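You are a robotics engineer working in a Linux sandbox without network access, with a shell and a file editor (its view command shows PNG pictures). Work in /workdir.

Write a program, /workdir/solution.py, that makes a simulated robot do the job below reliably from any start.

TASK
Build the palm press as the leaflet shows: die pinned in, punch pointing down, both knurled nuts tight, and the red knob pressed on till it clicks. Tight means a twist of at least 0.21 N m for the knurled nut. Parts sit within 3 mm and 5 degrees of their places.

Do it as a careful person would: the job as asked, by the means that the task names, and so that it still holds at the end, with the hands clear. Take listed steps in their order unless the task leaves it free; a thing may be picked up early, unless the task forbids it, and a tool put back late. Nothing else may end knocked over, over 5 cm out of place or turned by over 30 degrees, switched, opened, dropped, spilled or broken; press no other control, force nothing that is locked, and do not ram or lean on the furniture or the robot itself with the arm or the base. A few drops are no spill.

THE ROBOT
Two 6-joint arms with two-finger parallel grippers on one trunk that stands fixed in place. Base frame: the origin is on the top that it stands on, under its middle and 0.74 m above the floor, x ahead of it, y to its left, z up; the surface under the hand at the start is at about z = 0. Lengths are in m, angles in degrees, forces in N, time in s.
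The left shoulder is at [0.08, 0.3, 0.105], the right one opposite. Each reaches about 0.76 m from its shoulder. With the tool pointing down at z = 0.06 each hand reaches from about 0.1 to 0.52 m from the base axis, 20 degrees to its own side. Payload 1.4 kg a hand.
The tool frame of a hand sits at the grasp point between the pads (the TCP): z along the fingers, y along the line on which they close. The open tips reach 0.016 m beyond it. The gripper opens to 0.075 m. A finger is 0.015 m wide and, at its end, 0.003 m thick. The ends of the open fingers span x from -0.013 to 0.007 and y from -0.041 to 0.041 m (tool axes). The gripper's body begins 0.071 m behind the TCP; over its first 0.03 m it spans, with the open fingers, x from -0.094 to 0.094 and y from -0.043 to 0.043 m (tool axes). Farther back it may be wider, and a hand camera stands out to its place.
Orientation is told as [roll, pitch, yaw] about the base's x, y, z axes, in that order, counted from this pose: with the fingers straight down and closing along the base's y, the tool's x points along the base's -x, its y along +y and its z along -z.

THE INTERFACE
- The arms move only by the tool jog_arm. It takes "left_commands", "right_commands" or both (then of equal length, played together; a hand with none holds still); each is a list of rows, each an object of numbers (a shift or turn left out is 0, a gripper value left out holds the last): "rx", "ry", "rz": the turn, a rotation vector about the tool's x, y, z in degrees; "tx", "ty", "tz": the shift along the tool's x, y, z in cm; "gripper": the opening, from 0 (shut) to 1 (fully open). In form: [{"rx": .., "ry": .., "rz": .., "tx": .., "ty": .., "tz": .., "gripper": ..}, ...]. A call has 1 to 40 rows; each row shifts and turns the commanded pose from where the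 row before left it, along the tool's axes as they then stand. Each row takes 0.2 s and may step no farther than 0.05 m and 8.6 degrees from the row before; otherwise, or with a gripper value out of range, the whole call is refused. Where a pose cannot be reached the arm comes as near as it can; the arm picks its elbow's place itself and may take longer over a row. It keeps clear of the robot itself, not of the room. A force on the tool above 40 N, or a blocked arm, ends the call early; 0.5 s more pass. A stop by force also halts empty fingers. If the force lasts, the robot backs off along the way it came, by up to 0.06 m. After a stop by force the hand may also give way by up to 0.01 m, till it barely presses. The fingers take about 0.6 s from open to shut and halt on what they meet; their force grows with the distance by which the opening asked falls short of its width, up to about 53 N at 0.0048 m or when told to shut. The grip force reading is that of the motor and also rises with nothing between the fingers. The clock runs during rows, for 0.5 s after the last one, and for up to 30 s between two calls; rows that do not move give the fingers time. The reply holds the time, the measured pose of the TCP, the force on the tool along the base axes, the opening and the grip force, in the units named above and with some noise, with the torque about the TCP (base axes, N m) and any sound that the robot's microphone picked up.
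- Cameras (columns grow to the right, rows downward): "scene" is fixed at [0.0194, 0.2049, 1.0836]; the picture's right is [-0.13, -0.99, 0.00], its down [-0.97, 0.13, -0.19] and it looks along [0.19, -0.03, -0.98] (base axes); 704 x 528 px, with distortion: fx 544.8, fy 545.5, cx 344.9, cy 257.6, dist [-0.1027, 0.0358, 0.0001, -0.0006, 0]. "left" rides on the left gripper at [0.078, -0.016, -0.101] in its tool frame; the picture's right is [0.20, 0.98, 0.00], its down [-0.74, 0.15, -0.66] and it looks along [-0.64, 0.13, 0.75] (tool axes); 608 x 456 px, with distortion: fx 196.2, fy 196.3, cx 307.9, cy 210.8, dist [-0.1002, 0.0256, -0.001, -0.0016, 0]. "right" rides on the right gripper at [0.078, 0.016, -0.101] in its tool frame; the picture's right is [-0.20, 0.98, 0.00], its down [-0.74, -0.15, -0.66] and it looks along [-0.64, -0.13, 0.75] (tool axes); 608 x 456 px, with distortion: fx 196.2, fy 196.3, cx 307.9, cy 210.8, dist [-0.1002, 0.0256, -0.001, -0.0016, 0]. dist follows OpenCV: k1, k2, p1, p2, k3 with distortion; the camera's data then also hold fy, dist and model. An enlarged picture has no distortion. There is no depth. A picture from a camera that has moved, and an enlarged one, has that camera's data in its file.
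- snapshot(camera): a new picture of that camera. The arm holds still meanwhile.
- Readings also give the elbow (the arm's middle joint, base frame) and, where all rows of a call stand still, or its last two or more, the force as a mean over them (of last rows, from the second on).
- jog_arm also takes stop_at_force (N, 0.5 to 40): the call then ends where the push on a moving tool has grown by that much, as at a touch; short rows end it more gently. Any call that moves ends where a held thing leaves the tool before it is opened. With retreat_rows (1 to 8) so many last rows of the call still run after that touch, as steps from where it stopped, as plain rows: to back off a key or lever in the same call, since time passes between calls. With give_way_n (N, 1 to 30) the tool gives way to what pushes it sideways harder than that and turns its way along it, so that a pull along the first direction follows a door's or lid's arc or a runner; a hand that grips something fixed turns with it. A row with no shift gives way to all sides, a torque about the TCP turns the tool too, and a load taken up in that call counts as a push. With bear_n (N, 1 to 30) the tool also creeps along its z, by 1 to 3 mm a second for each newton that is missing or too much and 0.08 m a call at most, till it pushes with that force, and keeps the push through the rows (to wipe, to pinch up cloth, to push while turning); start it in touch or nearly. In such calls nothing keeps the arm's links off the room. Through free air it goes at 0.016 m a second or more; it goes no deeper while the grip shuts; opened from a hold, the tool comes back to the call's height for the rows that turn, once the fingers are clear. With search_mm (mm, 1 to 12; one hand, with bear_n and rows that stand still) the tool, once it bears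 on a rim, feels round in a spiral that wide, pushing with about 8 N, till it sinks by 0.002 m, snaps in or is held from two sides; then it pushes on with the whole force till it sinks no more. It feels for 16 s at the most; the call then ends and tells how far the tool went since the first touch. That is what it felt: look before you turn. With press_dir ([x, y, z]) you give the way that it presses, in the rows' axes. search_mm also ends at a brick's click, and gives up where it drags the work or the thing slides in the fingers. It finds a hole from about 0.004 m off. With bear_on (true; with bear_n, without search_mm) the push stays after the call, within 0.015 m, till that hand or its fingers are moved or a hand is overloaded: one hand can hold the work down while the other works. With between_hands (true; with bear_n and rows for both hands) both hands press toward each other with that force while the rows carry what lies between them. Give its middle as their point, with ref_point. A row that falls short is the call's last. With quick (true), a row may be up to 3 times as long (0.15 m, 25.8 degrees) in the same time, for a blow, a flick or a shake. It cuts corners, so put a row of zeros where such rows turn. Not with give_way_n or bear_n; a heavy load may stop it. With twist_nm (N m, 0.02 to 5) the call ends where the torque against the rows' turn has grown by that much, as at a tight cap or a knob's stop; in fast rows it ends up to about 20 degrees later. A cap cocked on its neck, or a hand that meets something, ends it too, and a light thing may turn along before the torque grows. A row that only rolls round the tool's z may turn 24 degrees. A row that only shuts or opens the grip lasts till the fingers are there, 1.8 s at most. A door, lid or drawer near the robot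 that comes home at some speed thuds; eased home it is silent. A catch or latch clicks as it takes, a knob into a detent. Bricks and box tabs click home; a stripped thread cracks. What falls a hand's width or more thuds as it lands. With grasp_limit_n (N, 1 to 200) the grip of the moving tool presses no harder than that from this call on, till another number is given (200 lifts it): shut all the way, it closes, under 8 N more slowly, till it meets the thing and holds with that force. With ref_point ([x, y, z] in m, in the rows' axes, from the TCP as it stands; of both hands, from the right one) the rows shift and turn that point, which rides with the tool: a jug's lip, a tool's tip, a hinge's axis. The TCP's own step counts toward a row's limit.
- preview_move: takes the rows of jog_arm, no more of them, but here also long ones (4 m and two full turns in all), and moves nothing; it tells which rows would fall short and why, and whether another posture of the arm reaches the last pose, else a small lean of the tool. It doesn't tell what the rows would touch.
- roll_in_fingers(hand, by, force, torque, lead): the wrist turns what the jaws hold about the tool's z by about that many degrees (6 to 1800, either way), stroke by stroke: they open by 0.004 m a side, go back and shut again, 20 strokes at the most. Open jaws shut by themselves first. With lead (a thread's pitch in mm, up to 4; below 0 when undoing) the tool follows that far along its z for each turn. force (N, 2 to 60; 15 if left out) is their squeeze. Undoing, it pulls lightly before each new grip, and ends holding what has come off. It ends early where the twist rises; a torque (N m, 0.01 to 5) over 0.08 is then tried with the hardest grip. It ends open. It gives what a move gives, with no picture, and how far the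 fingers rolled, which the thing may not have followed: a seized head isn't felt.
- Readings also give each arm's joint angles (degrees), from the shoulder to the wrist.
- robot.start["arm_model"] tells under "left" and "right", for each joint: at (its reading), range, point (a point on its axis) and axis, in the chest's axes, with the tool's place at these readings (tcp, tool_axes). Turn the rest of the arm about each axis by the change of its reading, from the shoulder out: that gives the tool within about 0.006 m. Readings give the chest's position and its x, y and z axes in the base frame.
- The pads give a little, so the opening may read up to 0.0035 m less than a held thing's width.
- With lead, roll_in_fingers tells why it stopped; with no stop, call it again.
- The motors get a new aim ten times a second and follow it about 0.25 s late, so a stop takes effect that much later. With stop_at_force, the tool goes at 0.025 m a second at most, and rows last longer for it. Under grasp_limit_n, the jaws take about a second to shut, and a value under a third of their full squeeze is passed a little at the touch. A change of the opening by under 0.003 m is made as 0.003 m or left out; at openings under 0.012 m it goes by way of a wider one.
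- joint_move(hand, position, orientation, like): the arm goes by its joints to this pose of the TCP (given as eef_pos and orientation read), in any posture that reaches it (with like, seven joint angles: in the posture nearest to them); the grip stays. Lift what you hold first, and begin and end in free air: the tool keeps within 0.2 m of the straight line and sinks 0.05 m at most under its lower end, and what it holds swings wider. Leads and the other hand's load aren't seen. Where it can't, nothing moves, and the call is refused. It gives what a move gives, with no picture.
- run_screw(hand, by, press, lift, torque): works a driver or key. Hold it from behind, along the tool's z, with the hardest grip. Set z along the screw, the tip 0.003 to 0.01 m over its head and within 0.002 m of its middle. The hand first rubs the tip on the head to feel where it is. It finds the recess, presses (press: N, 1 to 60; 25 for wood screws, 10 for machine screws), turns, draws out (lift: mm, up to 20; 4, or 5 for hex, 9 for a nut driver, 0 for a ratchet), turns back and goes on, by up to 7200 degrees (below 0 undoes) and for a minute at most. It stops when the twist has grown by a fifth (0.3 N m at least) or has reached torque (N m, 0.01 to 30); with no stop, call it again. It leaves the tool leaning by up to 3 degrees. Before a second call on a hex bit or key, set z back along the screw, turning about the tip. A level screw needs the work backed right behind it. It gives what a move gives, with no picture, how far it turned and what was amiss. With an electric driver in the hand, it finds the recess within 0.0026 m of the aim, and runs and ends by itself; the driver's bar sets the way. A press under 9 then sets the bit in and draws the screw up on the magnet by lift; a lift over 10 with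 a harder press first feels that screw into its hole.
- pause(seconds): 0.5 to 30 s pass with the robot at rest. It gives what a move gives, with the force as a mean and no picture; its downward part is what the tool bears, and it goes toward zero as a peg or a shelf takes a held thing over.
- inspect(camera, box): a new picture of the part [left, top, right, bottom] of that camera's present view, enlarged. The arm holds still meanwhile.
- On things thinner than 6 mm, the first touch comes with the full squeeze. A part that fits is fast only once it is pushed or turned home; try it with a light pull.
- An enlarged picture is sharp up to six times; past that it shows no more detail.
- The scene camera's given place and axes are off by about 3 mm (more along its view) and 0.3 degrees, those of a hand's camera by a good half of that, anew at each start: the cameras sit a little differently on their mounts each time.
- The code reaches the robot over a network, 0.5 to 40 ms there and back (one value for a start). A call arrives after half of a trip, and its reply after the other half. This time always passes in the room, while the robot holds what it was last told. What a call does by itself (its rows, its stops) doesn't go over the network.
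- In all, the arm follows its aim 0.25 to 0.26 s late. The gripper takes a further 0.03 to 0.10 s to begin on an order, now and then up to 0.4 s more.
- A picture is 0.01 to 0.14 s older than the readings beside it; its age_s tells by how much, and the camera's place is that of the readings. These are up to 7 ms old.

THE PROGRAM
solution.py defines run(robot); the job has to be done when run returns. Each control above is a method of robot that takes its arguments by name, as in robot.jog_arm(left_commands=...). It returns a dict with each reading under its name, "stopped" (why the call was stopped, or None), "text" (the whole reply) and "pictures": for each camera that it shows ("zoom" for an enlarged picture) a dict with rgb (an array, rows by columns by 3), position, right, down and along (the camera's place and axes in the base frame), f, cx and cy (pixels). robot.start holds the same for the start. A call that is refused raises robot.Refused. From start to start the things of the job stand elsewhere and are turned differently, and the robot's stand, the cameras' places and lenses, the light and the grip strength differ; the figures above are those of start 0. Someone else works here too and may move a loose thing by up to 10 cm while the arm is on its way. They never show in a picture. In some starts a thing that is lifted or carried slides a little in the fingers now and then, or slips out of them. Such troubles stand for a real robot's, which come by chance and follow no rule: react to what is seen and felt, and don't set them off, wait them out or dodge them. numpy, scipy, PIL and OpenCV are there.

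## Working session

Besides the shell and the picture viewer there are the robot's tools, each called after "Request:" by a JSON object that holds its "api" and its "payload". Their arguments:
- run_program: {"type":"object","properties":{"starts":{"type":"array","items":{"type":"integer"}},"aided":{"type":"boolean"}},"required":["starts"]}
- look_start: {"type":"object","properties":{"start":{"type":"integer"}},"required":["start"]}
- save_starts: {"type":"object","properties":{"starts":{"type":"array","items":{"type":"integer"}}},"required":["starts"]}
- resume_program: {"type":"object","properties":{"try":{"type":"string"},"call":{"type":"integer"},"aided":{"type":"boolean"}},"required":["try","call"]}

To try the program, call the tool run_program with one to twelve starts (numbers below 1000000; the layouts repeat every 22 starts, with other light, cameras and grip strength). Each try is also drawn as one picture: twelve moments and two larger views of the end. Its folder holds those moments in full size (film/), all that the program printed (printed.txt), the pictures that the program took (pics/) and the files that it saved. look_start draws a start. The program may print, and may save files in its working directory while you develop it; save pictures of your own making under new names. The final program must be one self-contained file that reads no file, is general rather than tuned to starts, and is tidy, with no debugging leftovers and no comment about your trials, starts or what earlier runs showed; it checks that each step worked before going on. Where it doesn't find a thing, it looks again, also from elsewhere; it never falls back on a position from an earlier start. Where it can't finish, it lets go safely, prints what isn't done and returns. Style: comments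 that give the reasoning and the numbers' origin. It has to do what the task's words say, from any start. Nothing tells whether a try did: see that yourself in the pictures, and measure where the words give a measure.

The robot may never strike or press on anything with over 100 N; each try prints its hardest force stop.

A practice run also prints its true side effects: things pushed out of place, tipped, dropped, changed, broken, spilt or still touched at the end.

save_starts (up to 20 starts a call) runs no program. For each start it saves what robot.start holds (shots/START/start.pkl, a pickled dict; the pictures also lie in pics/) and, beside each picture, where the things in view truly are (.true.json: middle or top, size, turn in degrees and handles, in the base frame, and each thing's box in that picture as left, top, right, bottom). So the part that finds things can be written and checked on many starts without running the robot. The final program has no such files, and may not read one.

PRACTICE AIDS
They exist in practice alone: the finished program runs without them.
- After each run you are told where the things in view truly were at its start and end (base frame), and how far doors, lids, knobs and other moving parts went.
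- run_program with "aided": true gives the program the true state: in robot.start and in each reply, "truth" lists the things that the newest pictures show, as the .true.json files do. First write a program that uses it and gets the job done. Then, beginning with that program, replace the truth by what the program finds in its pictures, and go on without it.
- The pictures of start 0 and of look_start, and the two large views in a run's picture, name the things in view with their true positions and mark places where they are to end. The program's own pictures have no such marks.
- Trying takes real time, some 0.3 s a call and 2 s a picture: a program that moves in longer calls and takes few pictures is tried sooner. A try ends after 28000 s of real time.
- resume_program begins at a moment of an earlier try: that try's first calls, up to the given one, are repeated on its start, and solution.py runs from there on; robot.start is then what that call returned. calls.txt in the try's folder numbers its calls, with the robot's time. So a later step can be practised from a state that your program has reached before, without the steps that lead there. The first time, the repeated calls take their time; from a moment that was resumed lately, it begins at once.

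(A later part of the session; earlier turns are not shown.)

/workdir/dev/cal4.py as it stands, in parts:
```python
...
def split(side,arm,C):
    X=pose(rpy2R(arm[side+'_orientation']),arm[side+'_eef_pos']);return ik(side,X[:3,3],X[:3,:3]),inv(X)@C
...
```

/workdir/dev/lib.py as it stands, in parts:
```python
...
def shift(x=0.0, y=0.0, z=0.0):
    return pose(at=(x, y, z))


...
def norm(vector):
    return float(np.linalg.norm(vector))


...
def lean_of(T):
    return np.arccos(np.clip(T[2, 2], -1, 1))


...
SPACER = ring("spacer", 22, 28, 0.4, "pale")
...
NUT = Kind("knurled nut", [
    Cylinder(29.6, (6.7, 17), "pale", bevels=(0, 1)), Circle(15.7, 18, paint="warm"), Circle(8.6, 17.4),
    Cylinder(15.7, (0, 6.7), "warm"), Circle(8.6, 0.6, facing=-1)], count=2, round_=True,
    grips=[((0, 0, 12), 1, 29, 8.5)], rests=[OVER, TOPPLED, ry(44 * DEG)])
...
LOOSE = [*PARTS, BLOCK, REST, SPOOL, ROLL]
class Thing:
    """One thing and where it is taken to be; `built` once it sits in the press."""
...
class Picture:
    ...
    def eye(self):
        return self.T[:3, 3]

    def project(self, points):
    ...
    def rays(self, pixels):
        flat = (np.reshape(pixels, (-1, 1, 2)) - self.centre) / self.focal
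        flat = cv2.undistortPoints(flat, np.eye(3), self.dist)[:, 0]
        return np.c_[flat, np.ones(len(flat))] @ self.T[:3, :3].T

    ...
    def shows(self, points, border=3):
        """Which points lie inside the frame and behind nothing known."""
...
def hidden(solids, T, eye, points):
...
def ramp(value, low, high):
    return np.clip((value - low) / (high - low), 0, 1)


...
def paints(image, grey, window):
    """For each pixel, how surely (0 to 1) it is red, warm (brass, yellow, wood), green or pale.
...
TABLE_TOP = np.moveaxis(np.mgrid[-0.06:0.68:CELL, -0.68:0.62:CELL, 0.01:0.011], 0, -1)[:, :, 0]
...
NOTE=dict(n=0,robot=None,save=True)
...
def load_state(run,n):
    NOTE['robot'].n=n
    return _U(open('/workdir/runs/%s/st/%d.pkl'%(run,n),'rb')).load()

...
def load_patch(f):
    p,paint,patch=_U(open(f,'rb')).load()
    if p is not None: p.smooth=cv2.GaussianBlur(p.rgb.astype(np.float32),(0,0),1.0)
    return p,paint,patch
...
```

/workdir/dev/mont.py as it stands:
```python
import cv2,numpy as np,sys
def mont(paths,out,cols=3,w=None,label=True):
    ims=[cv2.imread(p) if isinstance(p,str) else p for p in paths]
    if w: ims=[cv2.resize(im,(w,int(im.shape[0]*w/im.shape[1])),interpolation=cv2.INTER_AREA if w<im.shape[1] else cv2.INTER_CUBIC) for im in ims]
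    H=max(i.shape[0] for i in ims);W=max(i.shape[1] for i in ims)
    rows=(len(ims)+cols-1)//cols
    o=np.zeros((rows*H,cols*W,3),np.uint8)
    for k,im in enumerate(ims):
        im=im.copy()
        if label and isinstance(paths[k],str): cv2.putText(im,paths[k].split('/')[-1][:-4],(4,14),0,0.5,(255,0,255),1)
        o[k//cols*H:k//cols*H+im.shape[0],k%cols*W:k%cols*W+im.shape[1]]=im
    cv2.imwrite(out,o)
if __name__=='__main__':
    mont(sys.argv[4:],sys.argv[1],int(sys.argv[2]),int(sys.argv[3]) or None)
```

View /workdir/view/a.png

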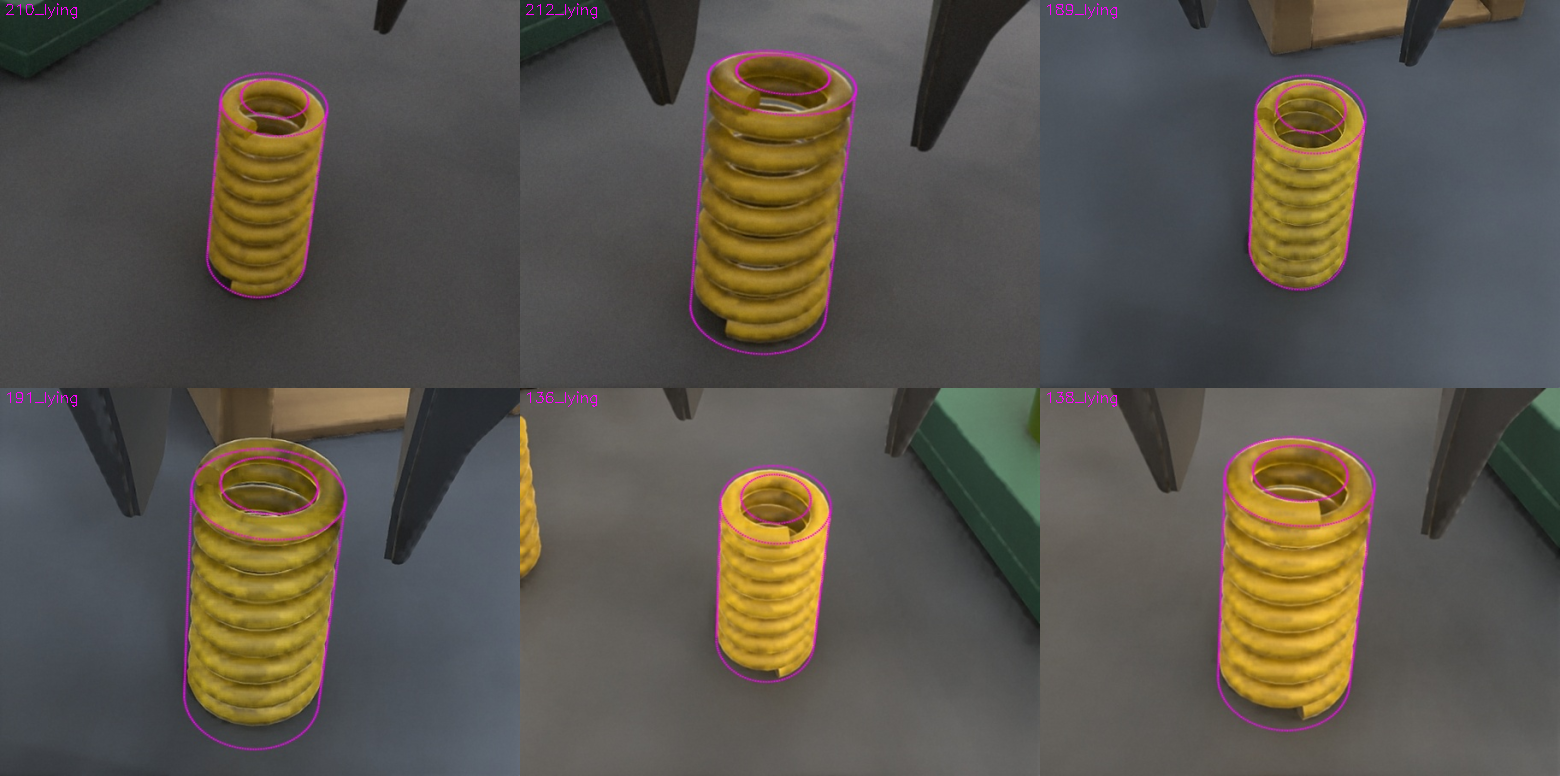

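```bash
cd /workdir/dev; grep "lookout" /workdir/runs/030_start79/log.txt | sed -n 8,45p | cut -c1-110; grep "guess#" /workdir/runs/030_start79/log.txt | awk -F'at=\\[' '{split($2,a," "); if (a[1]+0>-40 && a[1]+0<50 && a[2]+0<-400 && a[2]+0>-500) print}' | cut -c1-170
```

```text
144 lookout  side=right q=[ 15.   8.  69.  84.  90. -91.] gain=28 of=95 lack=['spacer']
153 lookout  side=left q=[12. 10. 71. 84. 90.  1.] gain=28 of=83 lack=['spacer']
158 lookout  side=left q=[-63.  11.  69.  84.  90.  -1.] gain=25 of=71 lack=['spacer']
166 lookout  side=right q=[-38.   9.  72.  84.  90.  43.] gain=12 of=54 lack=['spacer']
177 lookout  side=right q=[ -36.  -25.  108.   84.   90. -107.] gain=26 of=66 lack=['spacer']
531 lookout  side=left q=[16. 10. 69. 84. 90. 50.] gain=48 of=50 lack=['ram plate']
536 lookout  side=left q=[-31.  11.  69.  84.  90. 102.] gain=20 of=20 lack=[]
550 lookout  side=left q=[22.  8. 68. 84. 90. 50.] gain=49 of=51 lack=['ram plate']
558 lookout  side=left q=[ -3. -26. 103.  84.  90.  11.] gain=10 of=10 lack=[]
629 lookout  side=left q=[-83.   9.  69.  84.  90.  47.] gain=23 of=23 lack=['spacer']
636 lookout  side=left q=[-45. -25. 104.  84.  90.  -3.] gain=16 of=16 lack=['spacer']
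643 lookout  side=left q=[ -29.    9.   71.   84.   90. -102.] gain=16 of=16 lack=['spacer']
651 lookout  side=left q=[ -2.   7.  68.  84.  90. -12.] gain=16 of=16 lack=['spacer']
656 lookout  side=left q=[-13.   9.  70.  84.  90.  -0.] gain=16 of=16 lack=['spacer']
663 lookout  side=left q=[-29.   8.  70.  84.  90. 107.] gain=16 of=16 lack=['spacer']
669 lookout  side=left q=[-82.  12.  70.  84.  90. 100.] gain=16 of=16 lack=['spacer']
674 lookout  side=left q=[-74.   8.  72.  84.  90.  53.] gain=16 of=16 lack=['spacer']
678 lookout  side=left q=[-69. -26. 106.  84.  90. -46.] gain=24 of=24 lack=['spacer']
684 lookout  side=left q=[-36. -27. 107.  84.  90.  98.] gain=8 of=8 lack=['spacer']
689 lookout  side=left q=[-37. -26. 107.  84.  90. -57.] gain=8 of=8 lack=['spacer']
737 lookout  side=right q=[  64.    8.   70.   84.   90. -100.] gain=142 of=465 lack=['spacer']
746 lookout  side=right q=[-36. -22. 105.  84.  90.   6.] gain=107 of=326 lack=['spacer']
753 lookout  side=left q=[-27. -28. 104.  84.  90.  50.] gain=76 of=227 lack=['spacer']
760 lookout  side=right q=[ -8. -26. 105.  84.  90. -99.] gain=47 of=167 lack=['spacer']
768 lookout  side=left q=[17. 11. 70. 84. 90.  6.] gain=42 of=128 lack=['spacer']
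773 lookout  side=left q=[-48.  10.  70.  84.  90.  49.] gain=25 of=102 lack=['spacer']
787 lookout  side=right q=[ -47.  -23.  106.   84.   90. -107.] gain=23 of=93 lack=['spacer']
792 lookout  side=left q=[-102.  -27.  105.   84.   90.  -93.] gain=21 of=78 lack=['spacer']
799 lookout  side=left q=[  25.  -25.  106.   84.   90. -102.] gain=15 of=65 lack=['spacer']
812 lookout  side=right q=[ -32.    9.   72.   84.   90. -101.] gain=11 of=58 lack=['spacer']
816 lookout  side=right q=[ 14.  10.  71.  84.  90. -95.] gain=24 of=79 lack=['spacer']
824 lookout  side=right q=[ -2.   6.  68.  84.  90. 101.] gain=11 of=55 lack=['spacer']
831 lookout  side=right q=[ 64.  10.  70.  84.  90. 102.] gain=144 of=465 lack=['spacer']
840 lookout  side=right q=[-32. -26. 106.  84.  90.  47.] gain=114 of=337 lack=['spacer']
847 lookout  side=left q=[-17. -25. 105.  84.  90. 106.] gain=86 of=263 lack=['spacer']
857 lookout  side=right q=[ -9. -26. 105.  84.  90. 104.] gain=67 of=209 lack=['spacer']
863 lookout  side=left q=[-89. -25. 105.  84.  90. -98.] gain=62 of=142 lack=['spacer']
868 lookout  side=left q=[ 17.   9.  70.  84.  90. -95.] gain=22 of=80 lack=['spacer']
97 guess#90  n=2 best=[] at=[  -5.63 -406.35   14.  ]
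97 guess#91  n=91 best=[] at=[  -5.1  -405.44   10.79]
99 guess#93  n=4 best=[] at=[  -1.92 -438.91   14.52]
174 guess#186  n=2 best=[] at=[  -5.09 -407.13   14.  ]
174 guess#187  n=91 best=[] at=[  -6.6  -405.94   10.79]
780 guess#477  n=2 best=[] at=[  -7.06 -414.29   14.  ]
780 guess#478  n=91 best=[] at=[  -8.14 -413.     10.79]
834 guess#546  n=2 best=[] at=[ -19.67 -408.74   14.  ]
834 guess#547 knurled nut n=91 best=[(0.48, 'knurled nut')] at=[ -21.92 -410.37   10.79]
873 guess#592  n=17 best=[] at=[  -6.01 -423.18   19.  ]
873 guess#593 spacer n=193 best=[(0.86, 'spacer'), (0.83, 'spacer'), (0.81, 'spacer')] at=[ -24.96 -419.86   16.  ]
886 guess#614  n=2 best=[] at=[  -5.6  -410.56   14.  ]
886 guess#615  n=91 best=[] at=[  -6.12 -409.1    10.79]
1046 guess#804  n=135 best=[] at=[  31.17 -413.94   16.  ]
1052 guess#811  n=2 best=[] at=[ -19.89 -405.62   14.  ]
1052 guess#812 spacer n=120 best=[(0.62, 'spacer'), (0.58, 'spacer'), (0.52, 'knurled nut')] at=[ -17.21 -408.49   16.  ]
1064 guess#825 spacer n=2 best=[(0.49, 'spacer')] at=[ -19.78 -405.88   14.  ]
1064 guess#826 spacer n=116 best=[(0.69, 'spacer'), (0.66, 'spacer'), (0.61, 'knurled nut')] at=[ -17.04 -408.74   16.  ]
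1166 guess#950  n=2 best=[] at=[ -18.44 -401.11   14.  ]
1166 guess#951  n=117 best=[] at=[ -15.75 -404.07   16.  ]
1229 guess#1034  n=2 best=[] at=[   9.1  -416.02   14.  ]
1229 guess#1035  n=91 best=[] at=[   7.   -415.47   10.79]
1281 guess#1091  n=2 best=[] at=[  -2.92 -400.53   14.  ]
1281 guess#1092  n=91 best=[] at=[  -4.86 -401.16   10.79]
1303 guess#1115 spacer n=2 best=[(0.49, 'spacer')] at=[ -19.1 -408.4   14. ]
1303 guess#1116 knurled nut n=95 best=[(0.57, 'knurled nut'), (0.56, 'spacer'), (0.56, 'spacer')] at=[ -15.65 -410.85   16.  ]
1415 guess#1252  n=2 best=[] at=[  -4.34 -401.55   14.  ]
1415 guess#1253  n=91 best=[] at=[  -6.29 -401.84   10.79]
1436 guess#1277 spacer n=2 best=[(1.22, 'spacer')] at=[  -9.05 -455.68   14.  ]
1436 guess#1278 spacer n=91 best=[(0.76, 'spacer'), (0.75, 'spacer'), (0.65, 'spacer')] at=[  -8.42 -459.36   10.79]
1437 guess#1280 spacer n=91 best=[(0.23, 'spacer')] at=[  10.83 -401.68   10.79]
```

```bash
cd /workdir/dev; python3 mont.py /workdir/view/a.png 4 400 /workdir/runs/030_start79/n/{090,093,186,477,593,812,1115,1277}_*.jpg
```

```text
(no output)
```

View /workdir/view/a.png

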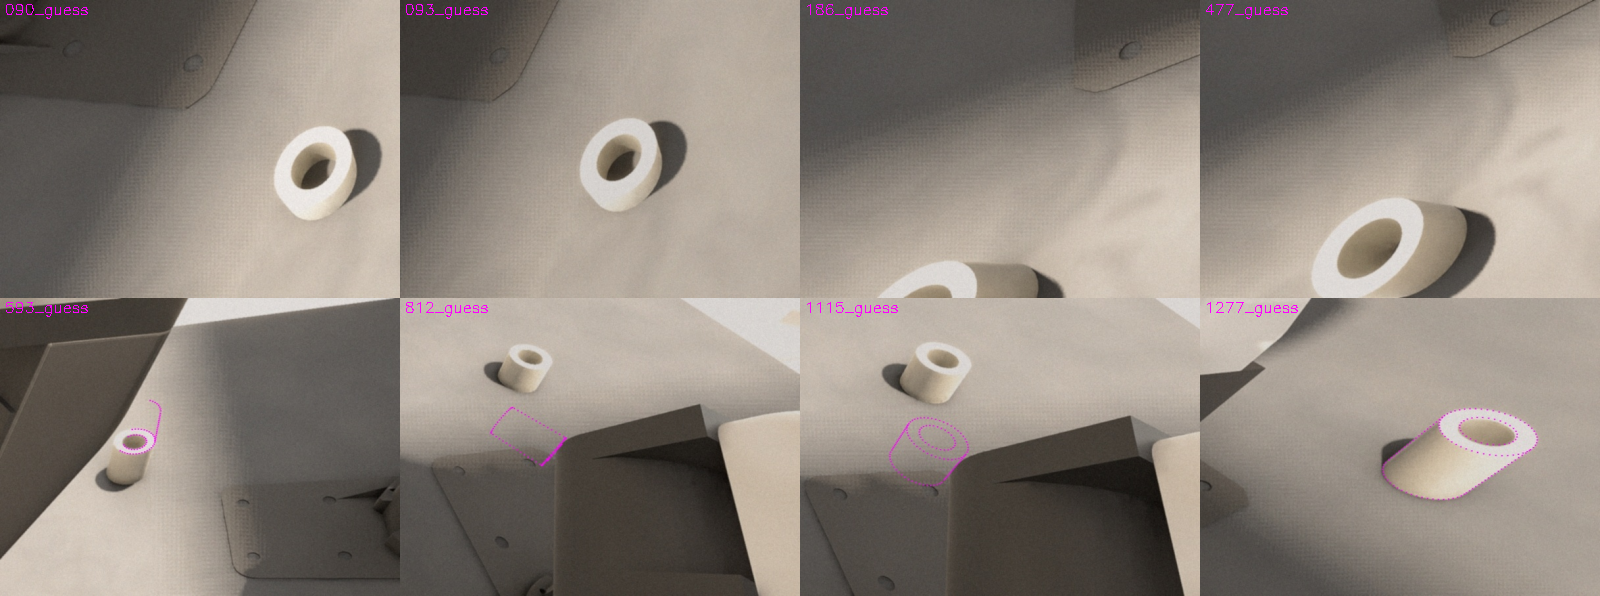

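```bash
cd /workdir/dev; cat > o_pale.py <<'E'
from lib import *
import glob,lib
class N: n=0
NOTE['robot']=N()
def variant(image,grey,window,top,chan,lo,hi):
    P=paints(image,grey,window)
    v=image[...,chan] if chan<3 else image.min(2)
    g=np.ascontiguousarray(np.log((v+12)/(top-v)).astype(np.float32))
    step=max(int(window/8),1)
    table=np.maximum(cv2.morphologyEx(g,cv2.MORPH_OPEN,np.ones((int(window)|1,)*2,np.uint8)),cv2.resize(percentile_filter(g[::step,::step],35,15),g.shape[::-1]))
    return ramp(g-table,lo,hi)*(1-np.maximum(np.maximum(P['red'],P['warm']),P['green']))
V={'old':None,'a':(275,1,.35,.65),'b':(265,1,.35,.65),'c':(265,2,.35,.65),'d':(265,2,.4,.8),'e':(290,2,.3,.6)}
res={k:[] for k in V};fal={k:0 for k in V};npic=0
for d in sorted(glob.glob('/workdir/runs/030_*')):
    run=d.split('/')[-1];fs=sorted(int(f[:-4]) for f in os.listdir(d+'/st'));tb,_=load_state(run,fs[0])
    things=[t for t in tb.things if t.score>1.27 and (t.kind not in (NUT,SPACER) or lean_of(t.T)<.2)]
    if run.endswith('79'): things.append(Thing(SPACER,shift(-.006,-.453)))
    nl=sum(1 for l in open(d+'/log.txt') if ' lookout ' in l and int(l.split()[0])<=fs[0])+1;k=0
    for f in sorted(glob.glob(d+'/v/*.pkl'),key=lambda f:int(f.split('/')[-1][:-4])):
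        p,paint,patch=load_patch(f)
        if paint is not None: continue
        k+=1
        if k==1: continue
        if k>nl: break
        npic+=1;ground=TABLE_TOP;pixels=p.project(ground).astype(np.float32);rays=ground-p.eye
        framed=((pixels>2)&(pixels<p.size-3)).all(2)&(rays@p.T[:3,2]>0)&(np.linalg.norm(rays[...,:2],axis=2)<1.75*p.eye[2])
        im=cv2.blur(np.float32(cv2.remap(p.rgb,pixels,None,cv2.INTER_LINEAR,borderMode=cv2.BORDER_REPLICATE)),(2,2))
        p.hiders=[h for h in p.hiders if not any(h[0] is kk.solids for kk in LOOSE)]
        vis=[t for t in things if t.kind.paint=='pale' and p.shows(t.skin).mean()>.9 and norm((t.middle-p.eye)[:2])<1.5*p.eye[2]]
        p.hiders=p.hiders+[(t.kind.solids,t.T) for t in things]
        masks={n:(paints(im,p.grey,35)['pale'] if v is None else variant(im,p.grey,35,*v))>.5 for n,v in V.items()}
        anym=np.any(list(masks.values()),0)&framed;cov=anym.copy();cov[anym]=~p.shows(ground[anym])
        for n,m in masks.items():
            m=m&framed;mo=cv2.morphologyEx(np.uint8(m),cv2.MORPH_OPEN,np.ones((3,3),np.uint8))>0
            for t in vis:
                res[n].append((int(hidden(t.kind.solids,t.T,p.eye,ground[mo]).sum()),run[-2:],t.kind.name))
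            left=m&(cv2.dilate(np.uint8(cov&m),np.ones((5,5),np.uint8))==0);left=cv2.morphologyEx(np.uint8(left),cv2.MORPH_OPEN,np.ones((3,3),np.uint8))>0
            lab=cv2.connectedComponents(cv2.dilate(np.uint8(left),np.ones((3,3),np.uint8)))[1]
            fal[n]+=(np.bincount(lab[left],minlength=1)>=15).sum()
for n in V: print(n,len(res[n]),'false/pic %.1f'%(fal[n]/npic),[x for x in res[n] if x[0]<30])
E
python3 o_pale.py
```

```text
old 60 false/pic 3.7 [(0, '71', 'spacer'), (0, '71', 'knurled nut'), (25, '79', 'knurled nut'), (7, '79', 'spacer'), (0, '79', 'spacer')]
a 60 false/pic 3.5 [(18, '70', 'spacer'), (0, '71', 'spacer'), (0, '71', 'knurled nut'), (7, '79', 'spacer'), (0, '79', 'spacer')]
b 60 false/pic 3.6 [(18, '70', 'spacer'), (0, '71', 'spacer'), (0, '71', 'knurled nut'), (7, '79', 'spacer'), (0, '79', 'spacer')]
c 60 false/pic 4.0 [(9, '45', 'knurled nut'), (10, '70', 'spacer'), (0, '71', 'spacer'), (0, '71', 'knurled nut'), (0, '73', 'knurled nut'), (7, '79', 'spacer'), (0, '79', 'spacer'), (15, '80', 'spacer'), (15, '83', 'knurled nut')]
d 60 false/pic 3.2 [(0, '45', 'knurled nut'), (28, '70', 'knurled nut'), (0, '70', 'spacer'), (27, '70', 'spacer'), (0, '71', 'spacer'), (0, '71', 'knurled nut'), (15, '71', 'knurled nut'), (0, '73', 'knurled nut'), (9, '74', 'spacer'), (15, '75', 'knurled nut'), (20, '76', 'spacer'), (12, '79', 'knurled nut'), (18, '79', 'knurled nut'), (7, '79', 'spacer'), (0, '79', 'spacer'), (0, '80', 'spacer'), (0, '83', 'knurled nut')]
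e 60 false/pic 4.2 [(27, '45', 'knurled nut'), (10, '70', 'spacer'), (0, '71', 'spacer'), (0, '71', 'knurled nut'), (0, '73', 'knurled nut'), (7, '79', 'spacer'), (0, '79', 'spacer'), (17, '80', 'spacer'), (18, '83', 'knurled nut')]
```

```bash
cd /workdir/dev; cat > o_pale2.py <<'E'
from lib import *
import glob
from mont import mont
class N: n=0
NOTE['robot']=N()
def wides(run):
    d='/workdir/runs/'+run;fs=sorted(int(f[:-4]) for f in os.listdir(d+'/st'));tb,_=load_state(run,fs[0])
    things=[t for t in tb.things if t.score>1.27 and (t.kind not in (NUT,SPACER) or lean_of(t.T)<.2)]
    if run.endswith('79'): things.append(Thing(SPACER,shift(-.006,-.453)))
    nl=sum(1 for l in open(d+'/log.txt') if ' lookout ' in l and int(l.split()[0])<=fs[0])+1;k=0
    for f in sorted(glob.glob(d+'/v/*.pkl'),key=lambda f:int(f.split('/')[-1][:-4])):
        p,paint,patch=load_patch(f)
        if paint is not None: continue
        k+=1
        if k==1: continue
        if k>nl: break
        p.hiders=[h for h in p.hiders if not any(h[0] is kk.solids for kk in LOOSE)]
        yield p,things
if __name__=='__main__':
  ims=[]
  for run in ('030_start71','030_start79'):
    for p,things in wides(run):
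        ground=TABLE_TOP;pixels=p.project(ground).astype(np.float32)
        im=cv2.blur(np.float32(cv2.remap(p.rgb,pixels,None,cv2.INTER_LINEAR,borderMode=cv2.BORDER_REPLICATE)),(2,2))
        m=paints(im,p.grey,35)['pale']>.5;mo=cv2.morphologyEx(np.uint8(m),cv2.MORPH_OPEN,np.ones((3,3),np.uint8))>0
        vis=[t for t in things if t.kind.paint=='pale' and p.shows(t.skin).mean()>.9 and norm((t.middle-p.eye)[:2])<1.5*p.eye[2]]
        bad=[t for t in vis if hidden(t.kind.solids,t.T,p.eye,ground[mo]).sum()<30]
        if bad:
            im=p.rgb[...,::-1].copy()
            for t in bad: cv2.circle(im,tuple(p.project(t.middle).astype(int)),30,(255,0,255),1)
            ims.append(im)
  mont(ims,'/workdir/view/a.png',3)
E
python3 o_pale2.py
```

```text
(no output)
```

View /workdir/view/a.png

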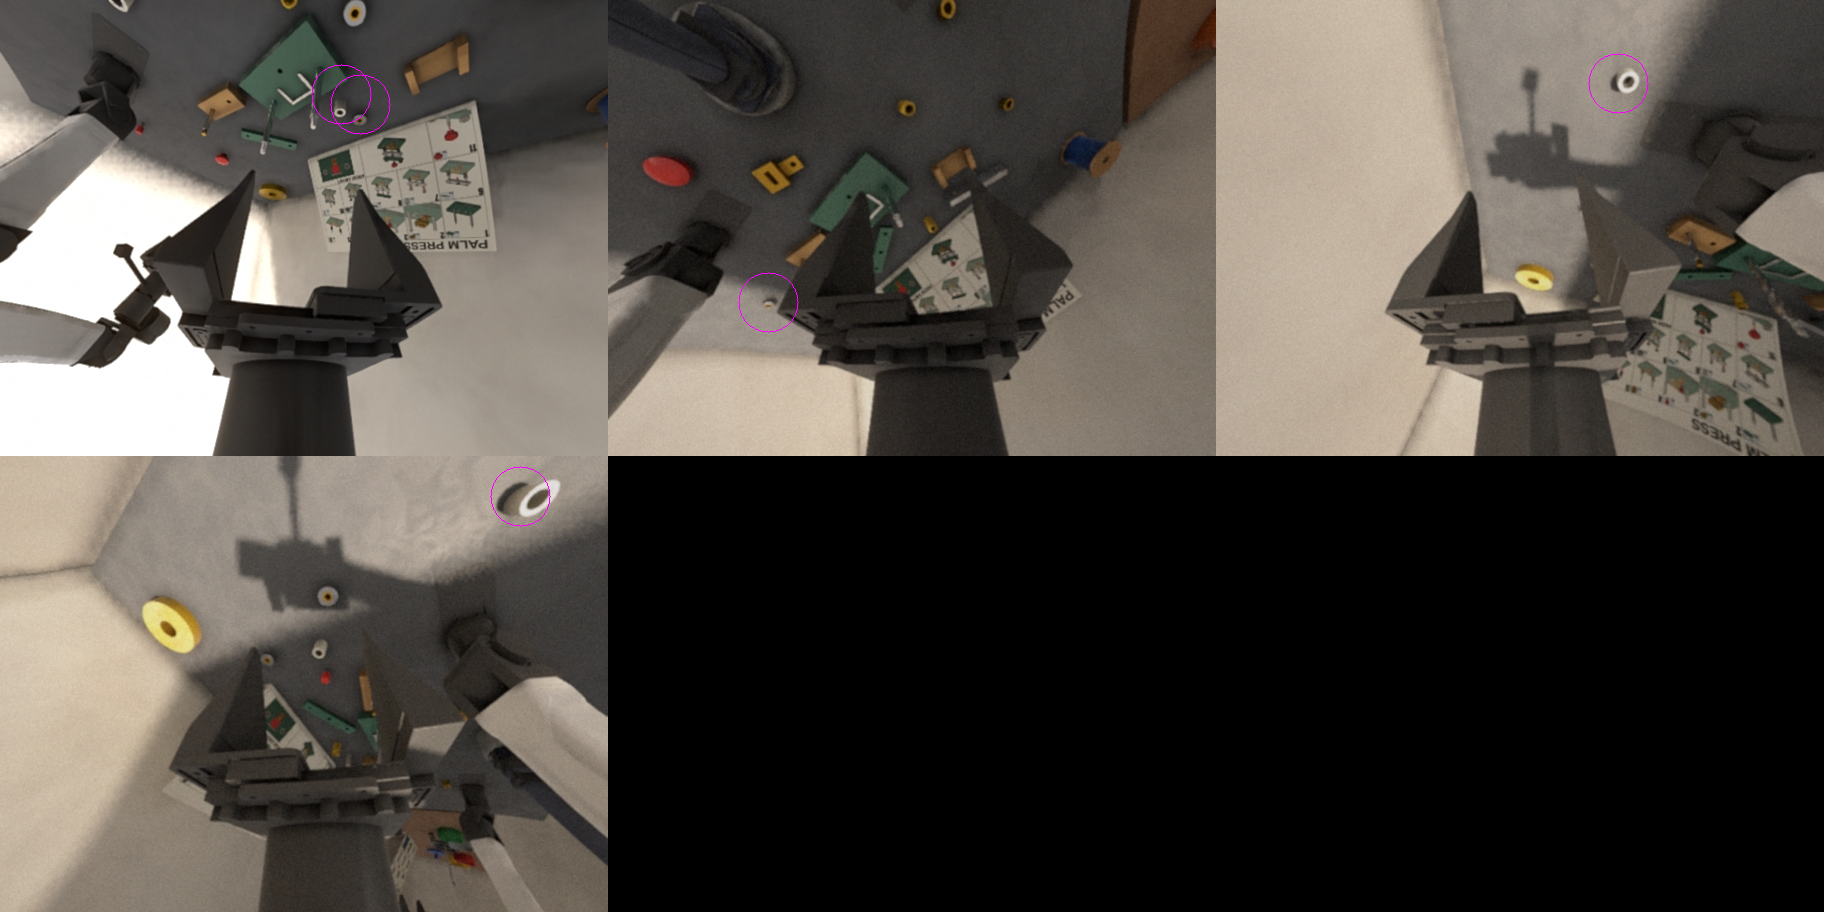

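```bash
cd /workdir/dev; cat > o_pale3.py <<'E'
from o_pale2 import *
def blots(image,thr,close):
    g=np.uint8(np.clip(image[...,1],0,255));around=cv2.medianBlur(g,25)
    return cv2.morphologyEx(np.uint8(np.abs(np.log((g+12.)/(around+12.)))>thr),cv2.MORPH_CLOSE,np.ones((close,close),np.uint8))>0
V={'a':(.15,3),'b':(.2,3),'c':(.2,5),'d':(.27,5)}
res={k:[] for k in V};fal={k:0 for k in V};npic=0;ims=[]
for d in sorted(glob.glob('/workdir/runs/030_*')):
    run=d.split('/')[-1]
    for p,things in wides(run):
        npic+=1;ground=TABLE_TOP;pixels=p.project(ground).astype(np.float32);rays=ground-p.eye
        framed=((pixels>2)&(pixels<p.size-3)).all(2)&(rays@p.T[:3,2]>0)&(np.linalg.norm(rays[...,:2],axis=2)<1.75*p.eye[2])
        im=cv2.blur(np.float32(cv2.remap(p.rgb,pixels,None,cv2.INTER_LINEAR,borderMode=cv2.BORDER_REPLICATE)),(2,2))
        vis=[t for t in things if t.kind in (NUT,SPACER) and p.shows(t.skin).mean()>.9 and norm((t.middle-p.eye)[:2])<1.5*p.eye[2]]
        p.hiders=p.hiders+[(t.kind.solids,t.T) for t in things]
        masks={n:blots(im,*v) for n,v in V.items()}
        anym=np.any(list(masks.values()),0)&framed;cov=anym.copy();cov[anym]=~p.shows(ground[anym])
        for n,m in masks.items():
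            m=m&framed;mo=cv2.morphologyEx(np.uint8(m),cv2.MORPH_OPEN,np.ones((3,3),np.uint8))>0
            for t in vis: res[n].append((int(hidden(t.kind.solids,t.T,p.eye,ground[mo]).sum()),run[-2:],t.kind.name))
            left=m&(cv2.dilate(np.uint8(cov&m),np.ones((5,5),np.uint8))==0);left=cv2.morphologyEx(np.uint8(left),cv2.MORPH_OPEN,np.ones((3,3),np.uint8))>0
            lab=cv2.connectedComponents(cv2.dilate(np.uint8(left),np.ones((3,3),np.uint8)))[1]
            fal[n]+=(np.bincount(lab[left],minlength=1)>=40).sum()
            if n=='c' and run.endswith('79') and len(ims)<12:
                o=np.uint8(im[...,::-1]*(.4+.6*framed[...,None]));o[left]=(255,0,255);ims.append(o[::-1,::-1])
for n in V: print(n,len(res[n]),'false/pic %.1f'%(fal[n]/npic),[x for x in res[n] if x[0]<40])
mont([ims[k] for k in (1,3,4,5,9,10)],'/workdir/view/a.png',3,520)
E
python3 o_pale3.py
```

```text
a 51 false/pic 10.5 [(14, '71', 'spacer')]
b 51 false/pic 7.7 [(8, '71', 'spacer'), (27, '71', 'knurled nut'), (20, '79', 'knurled nut')]
c 51 false/pic 7.9 [(8, '71', 'spacer'), (32, '71', 'knurled nut')]
d 51 false/pic 5.2 [(1, '71', 'spacer'), (12, '71', 'knurled nut'), (11, '79', 'knurled nut')]
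```

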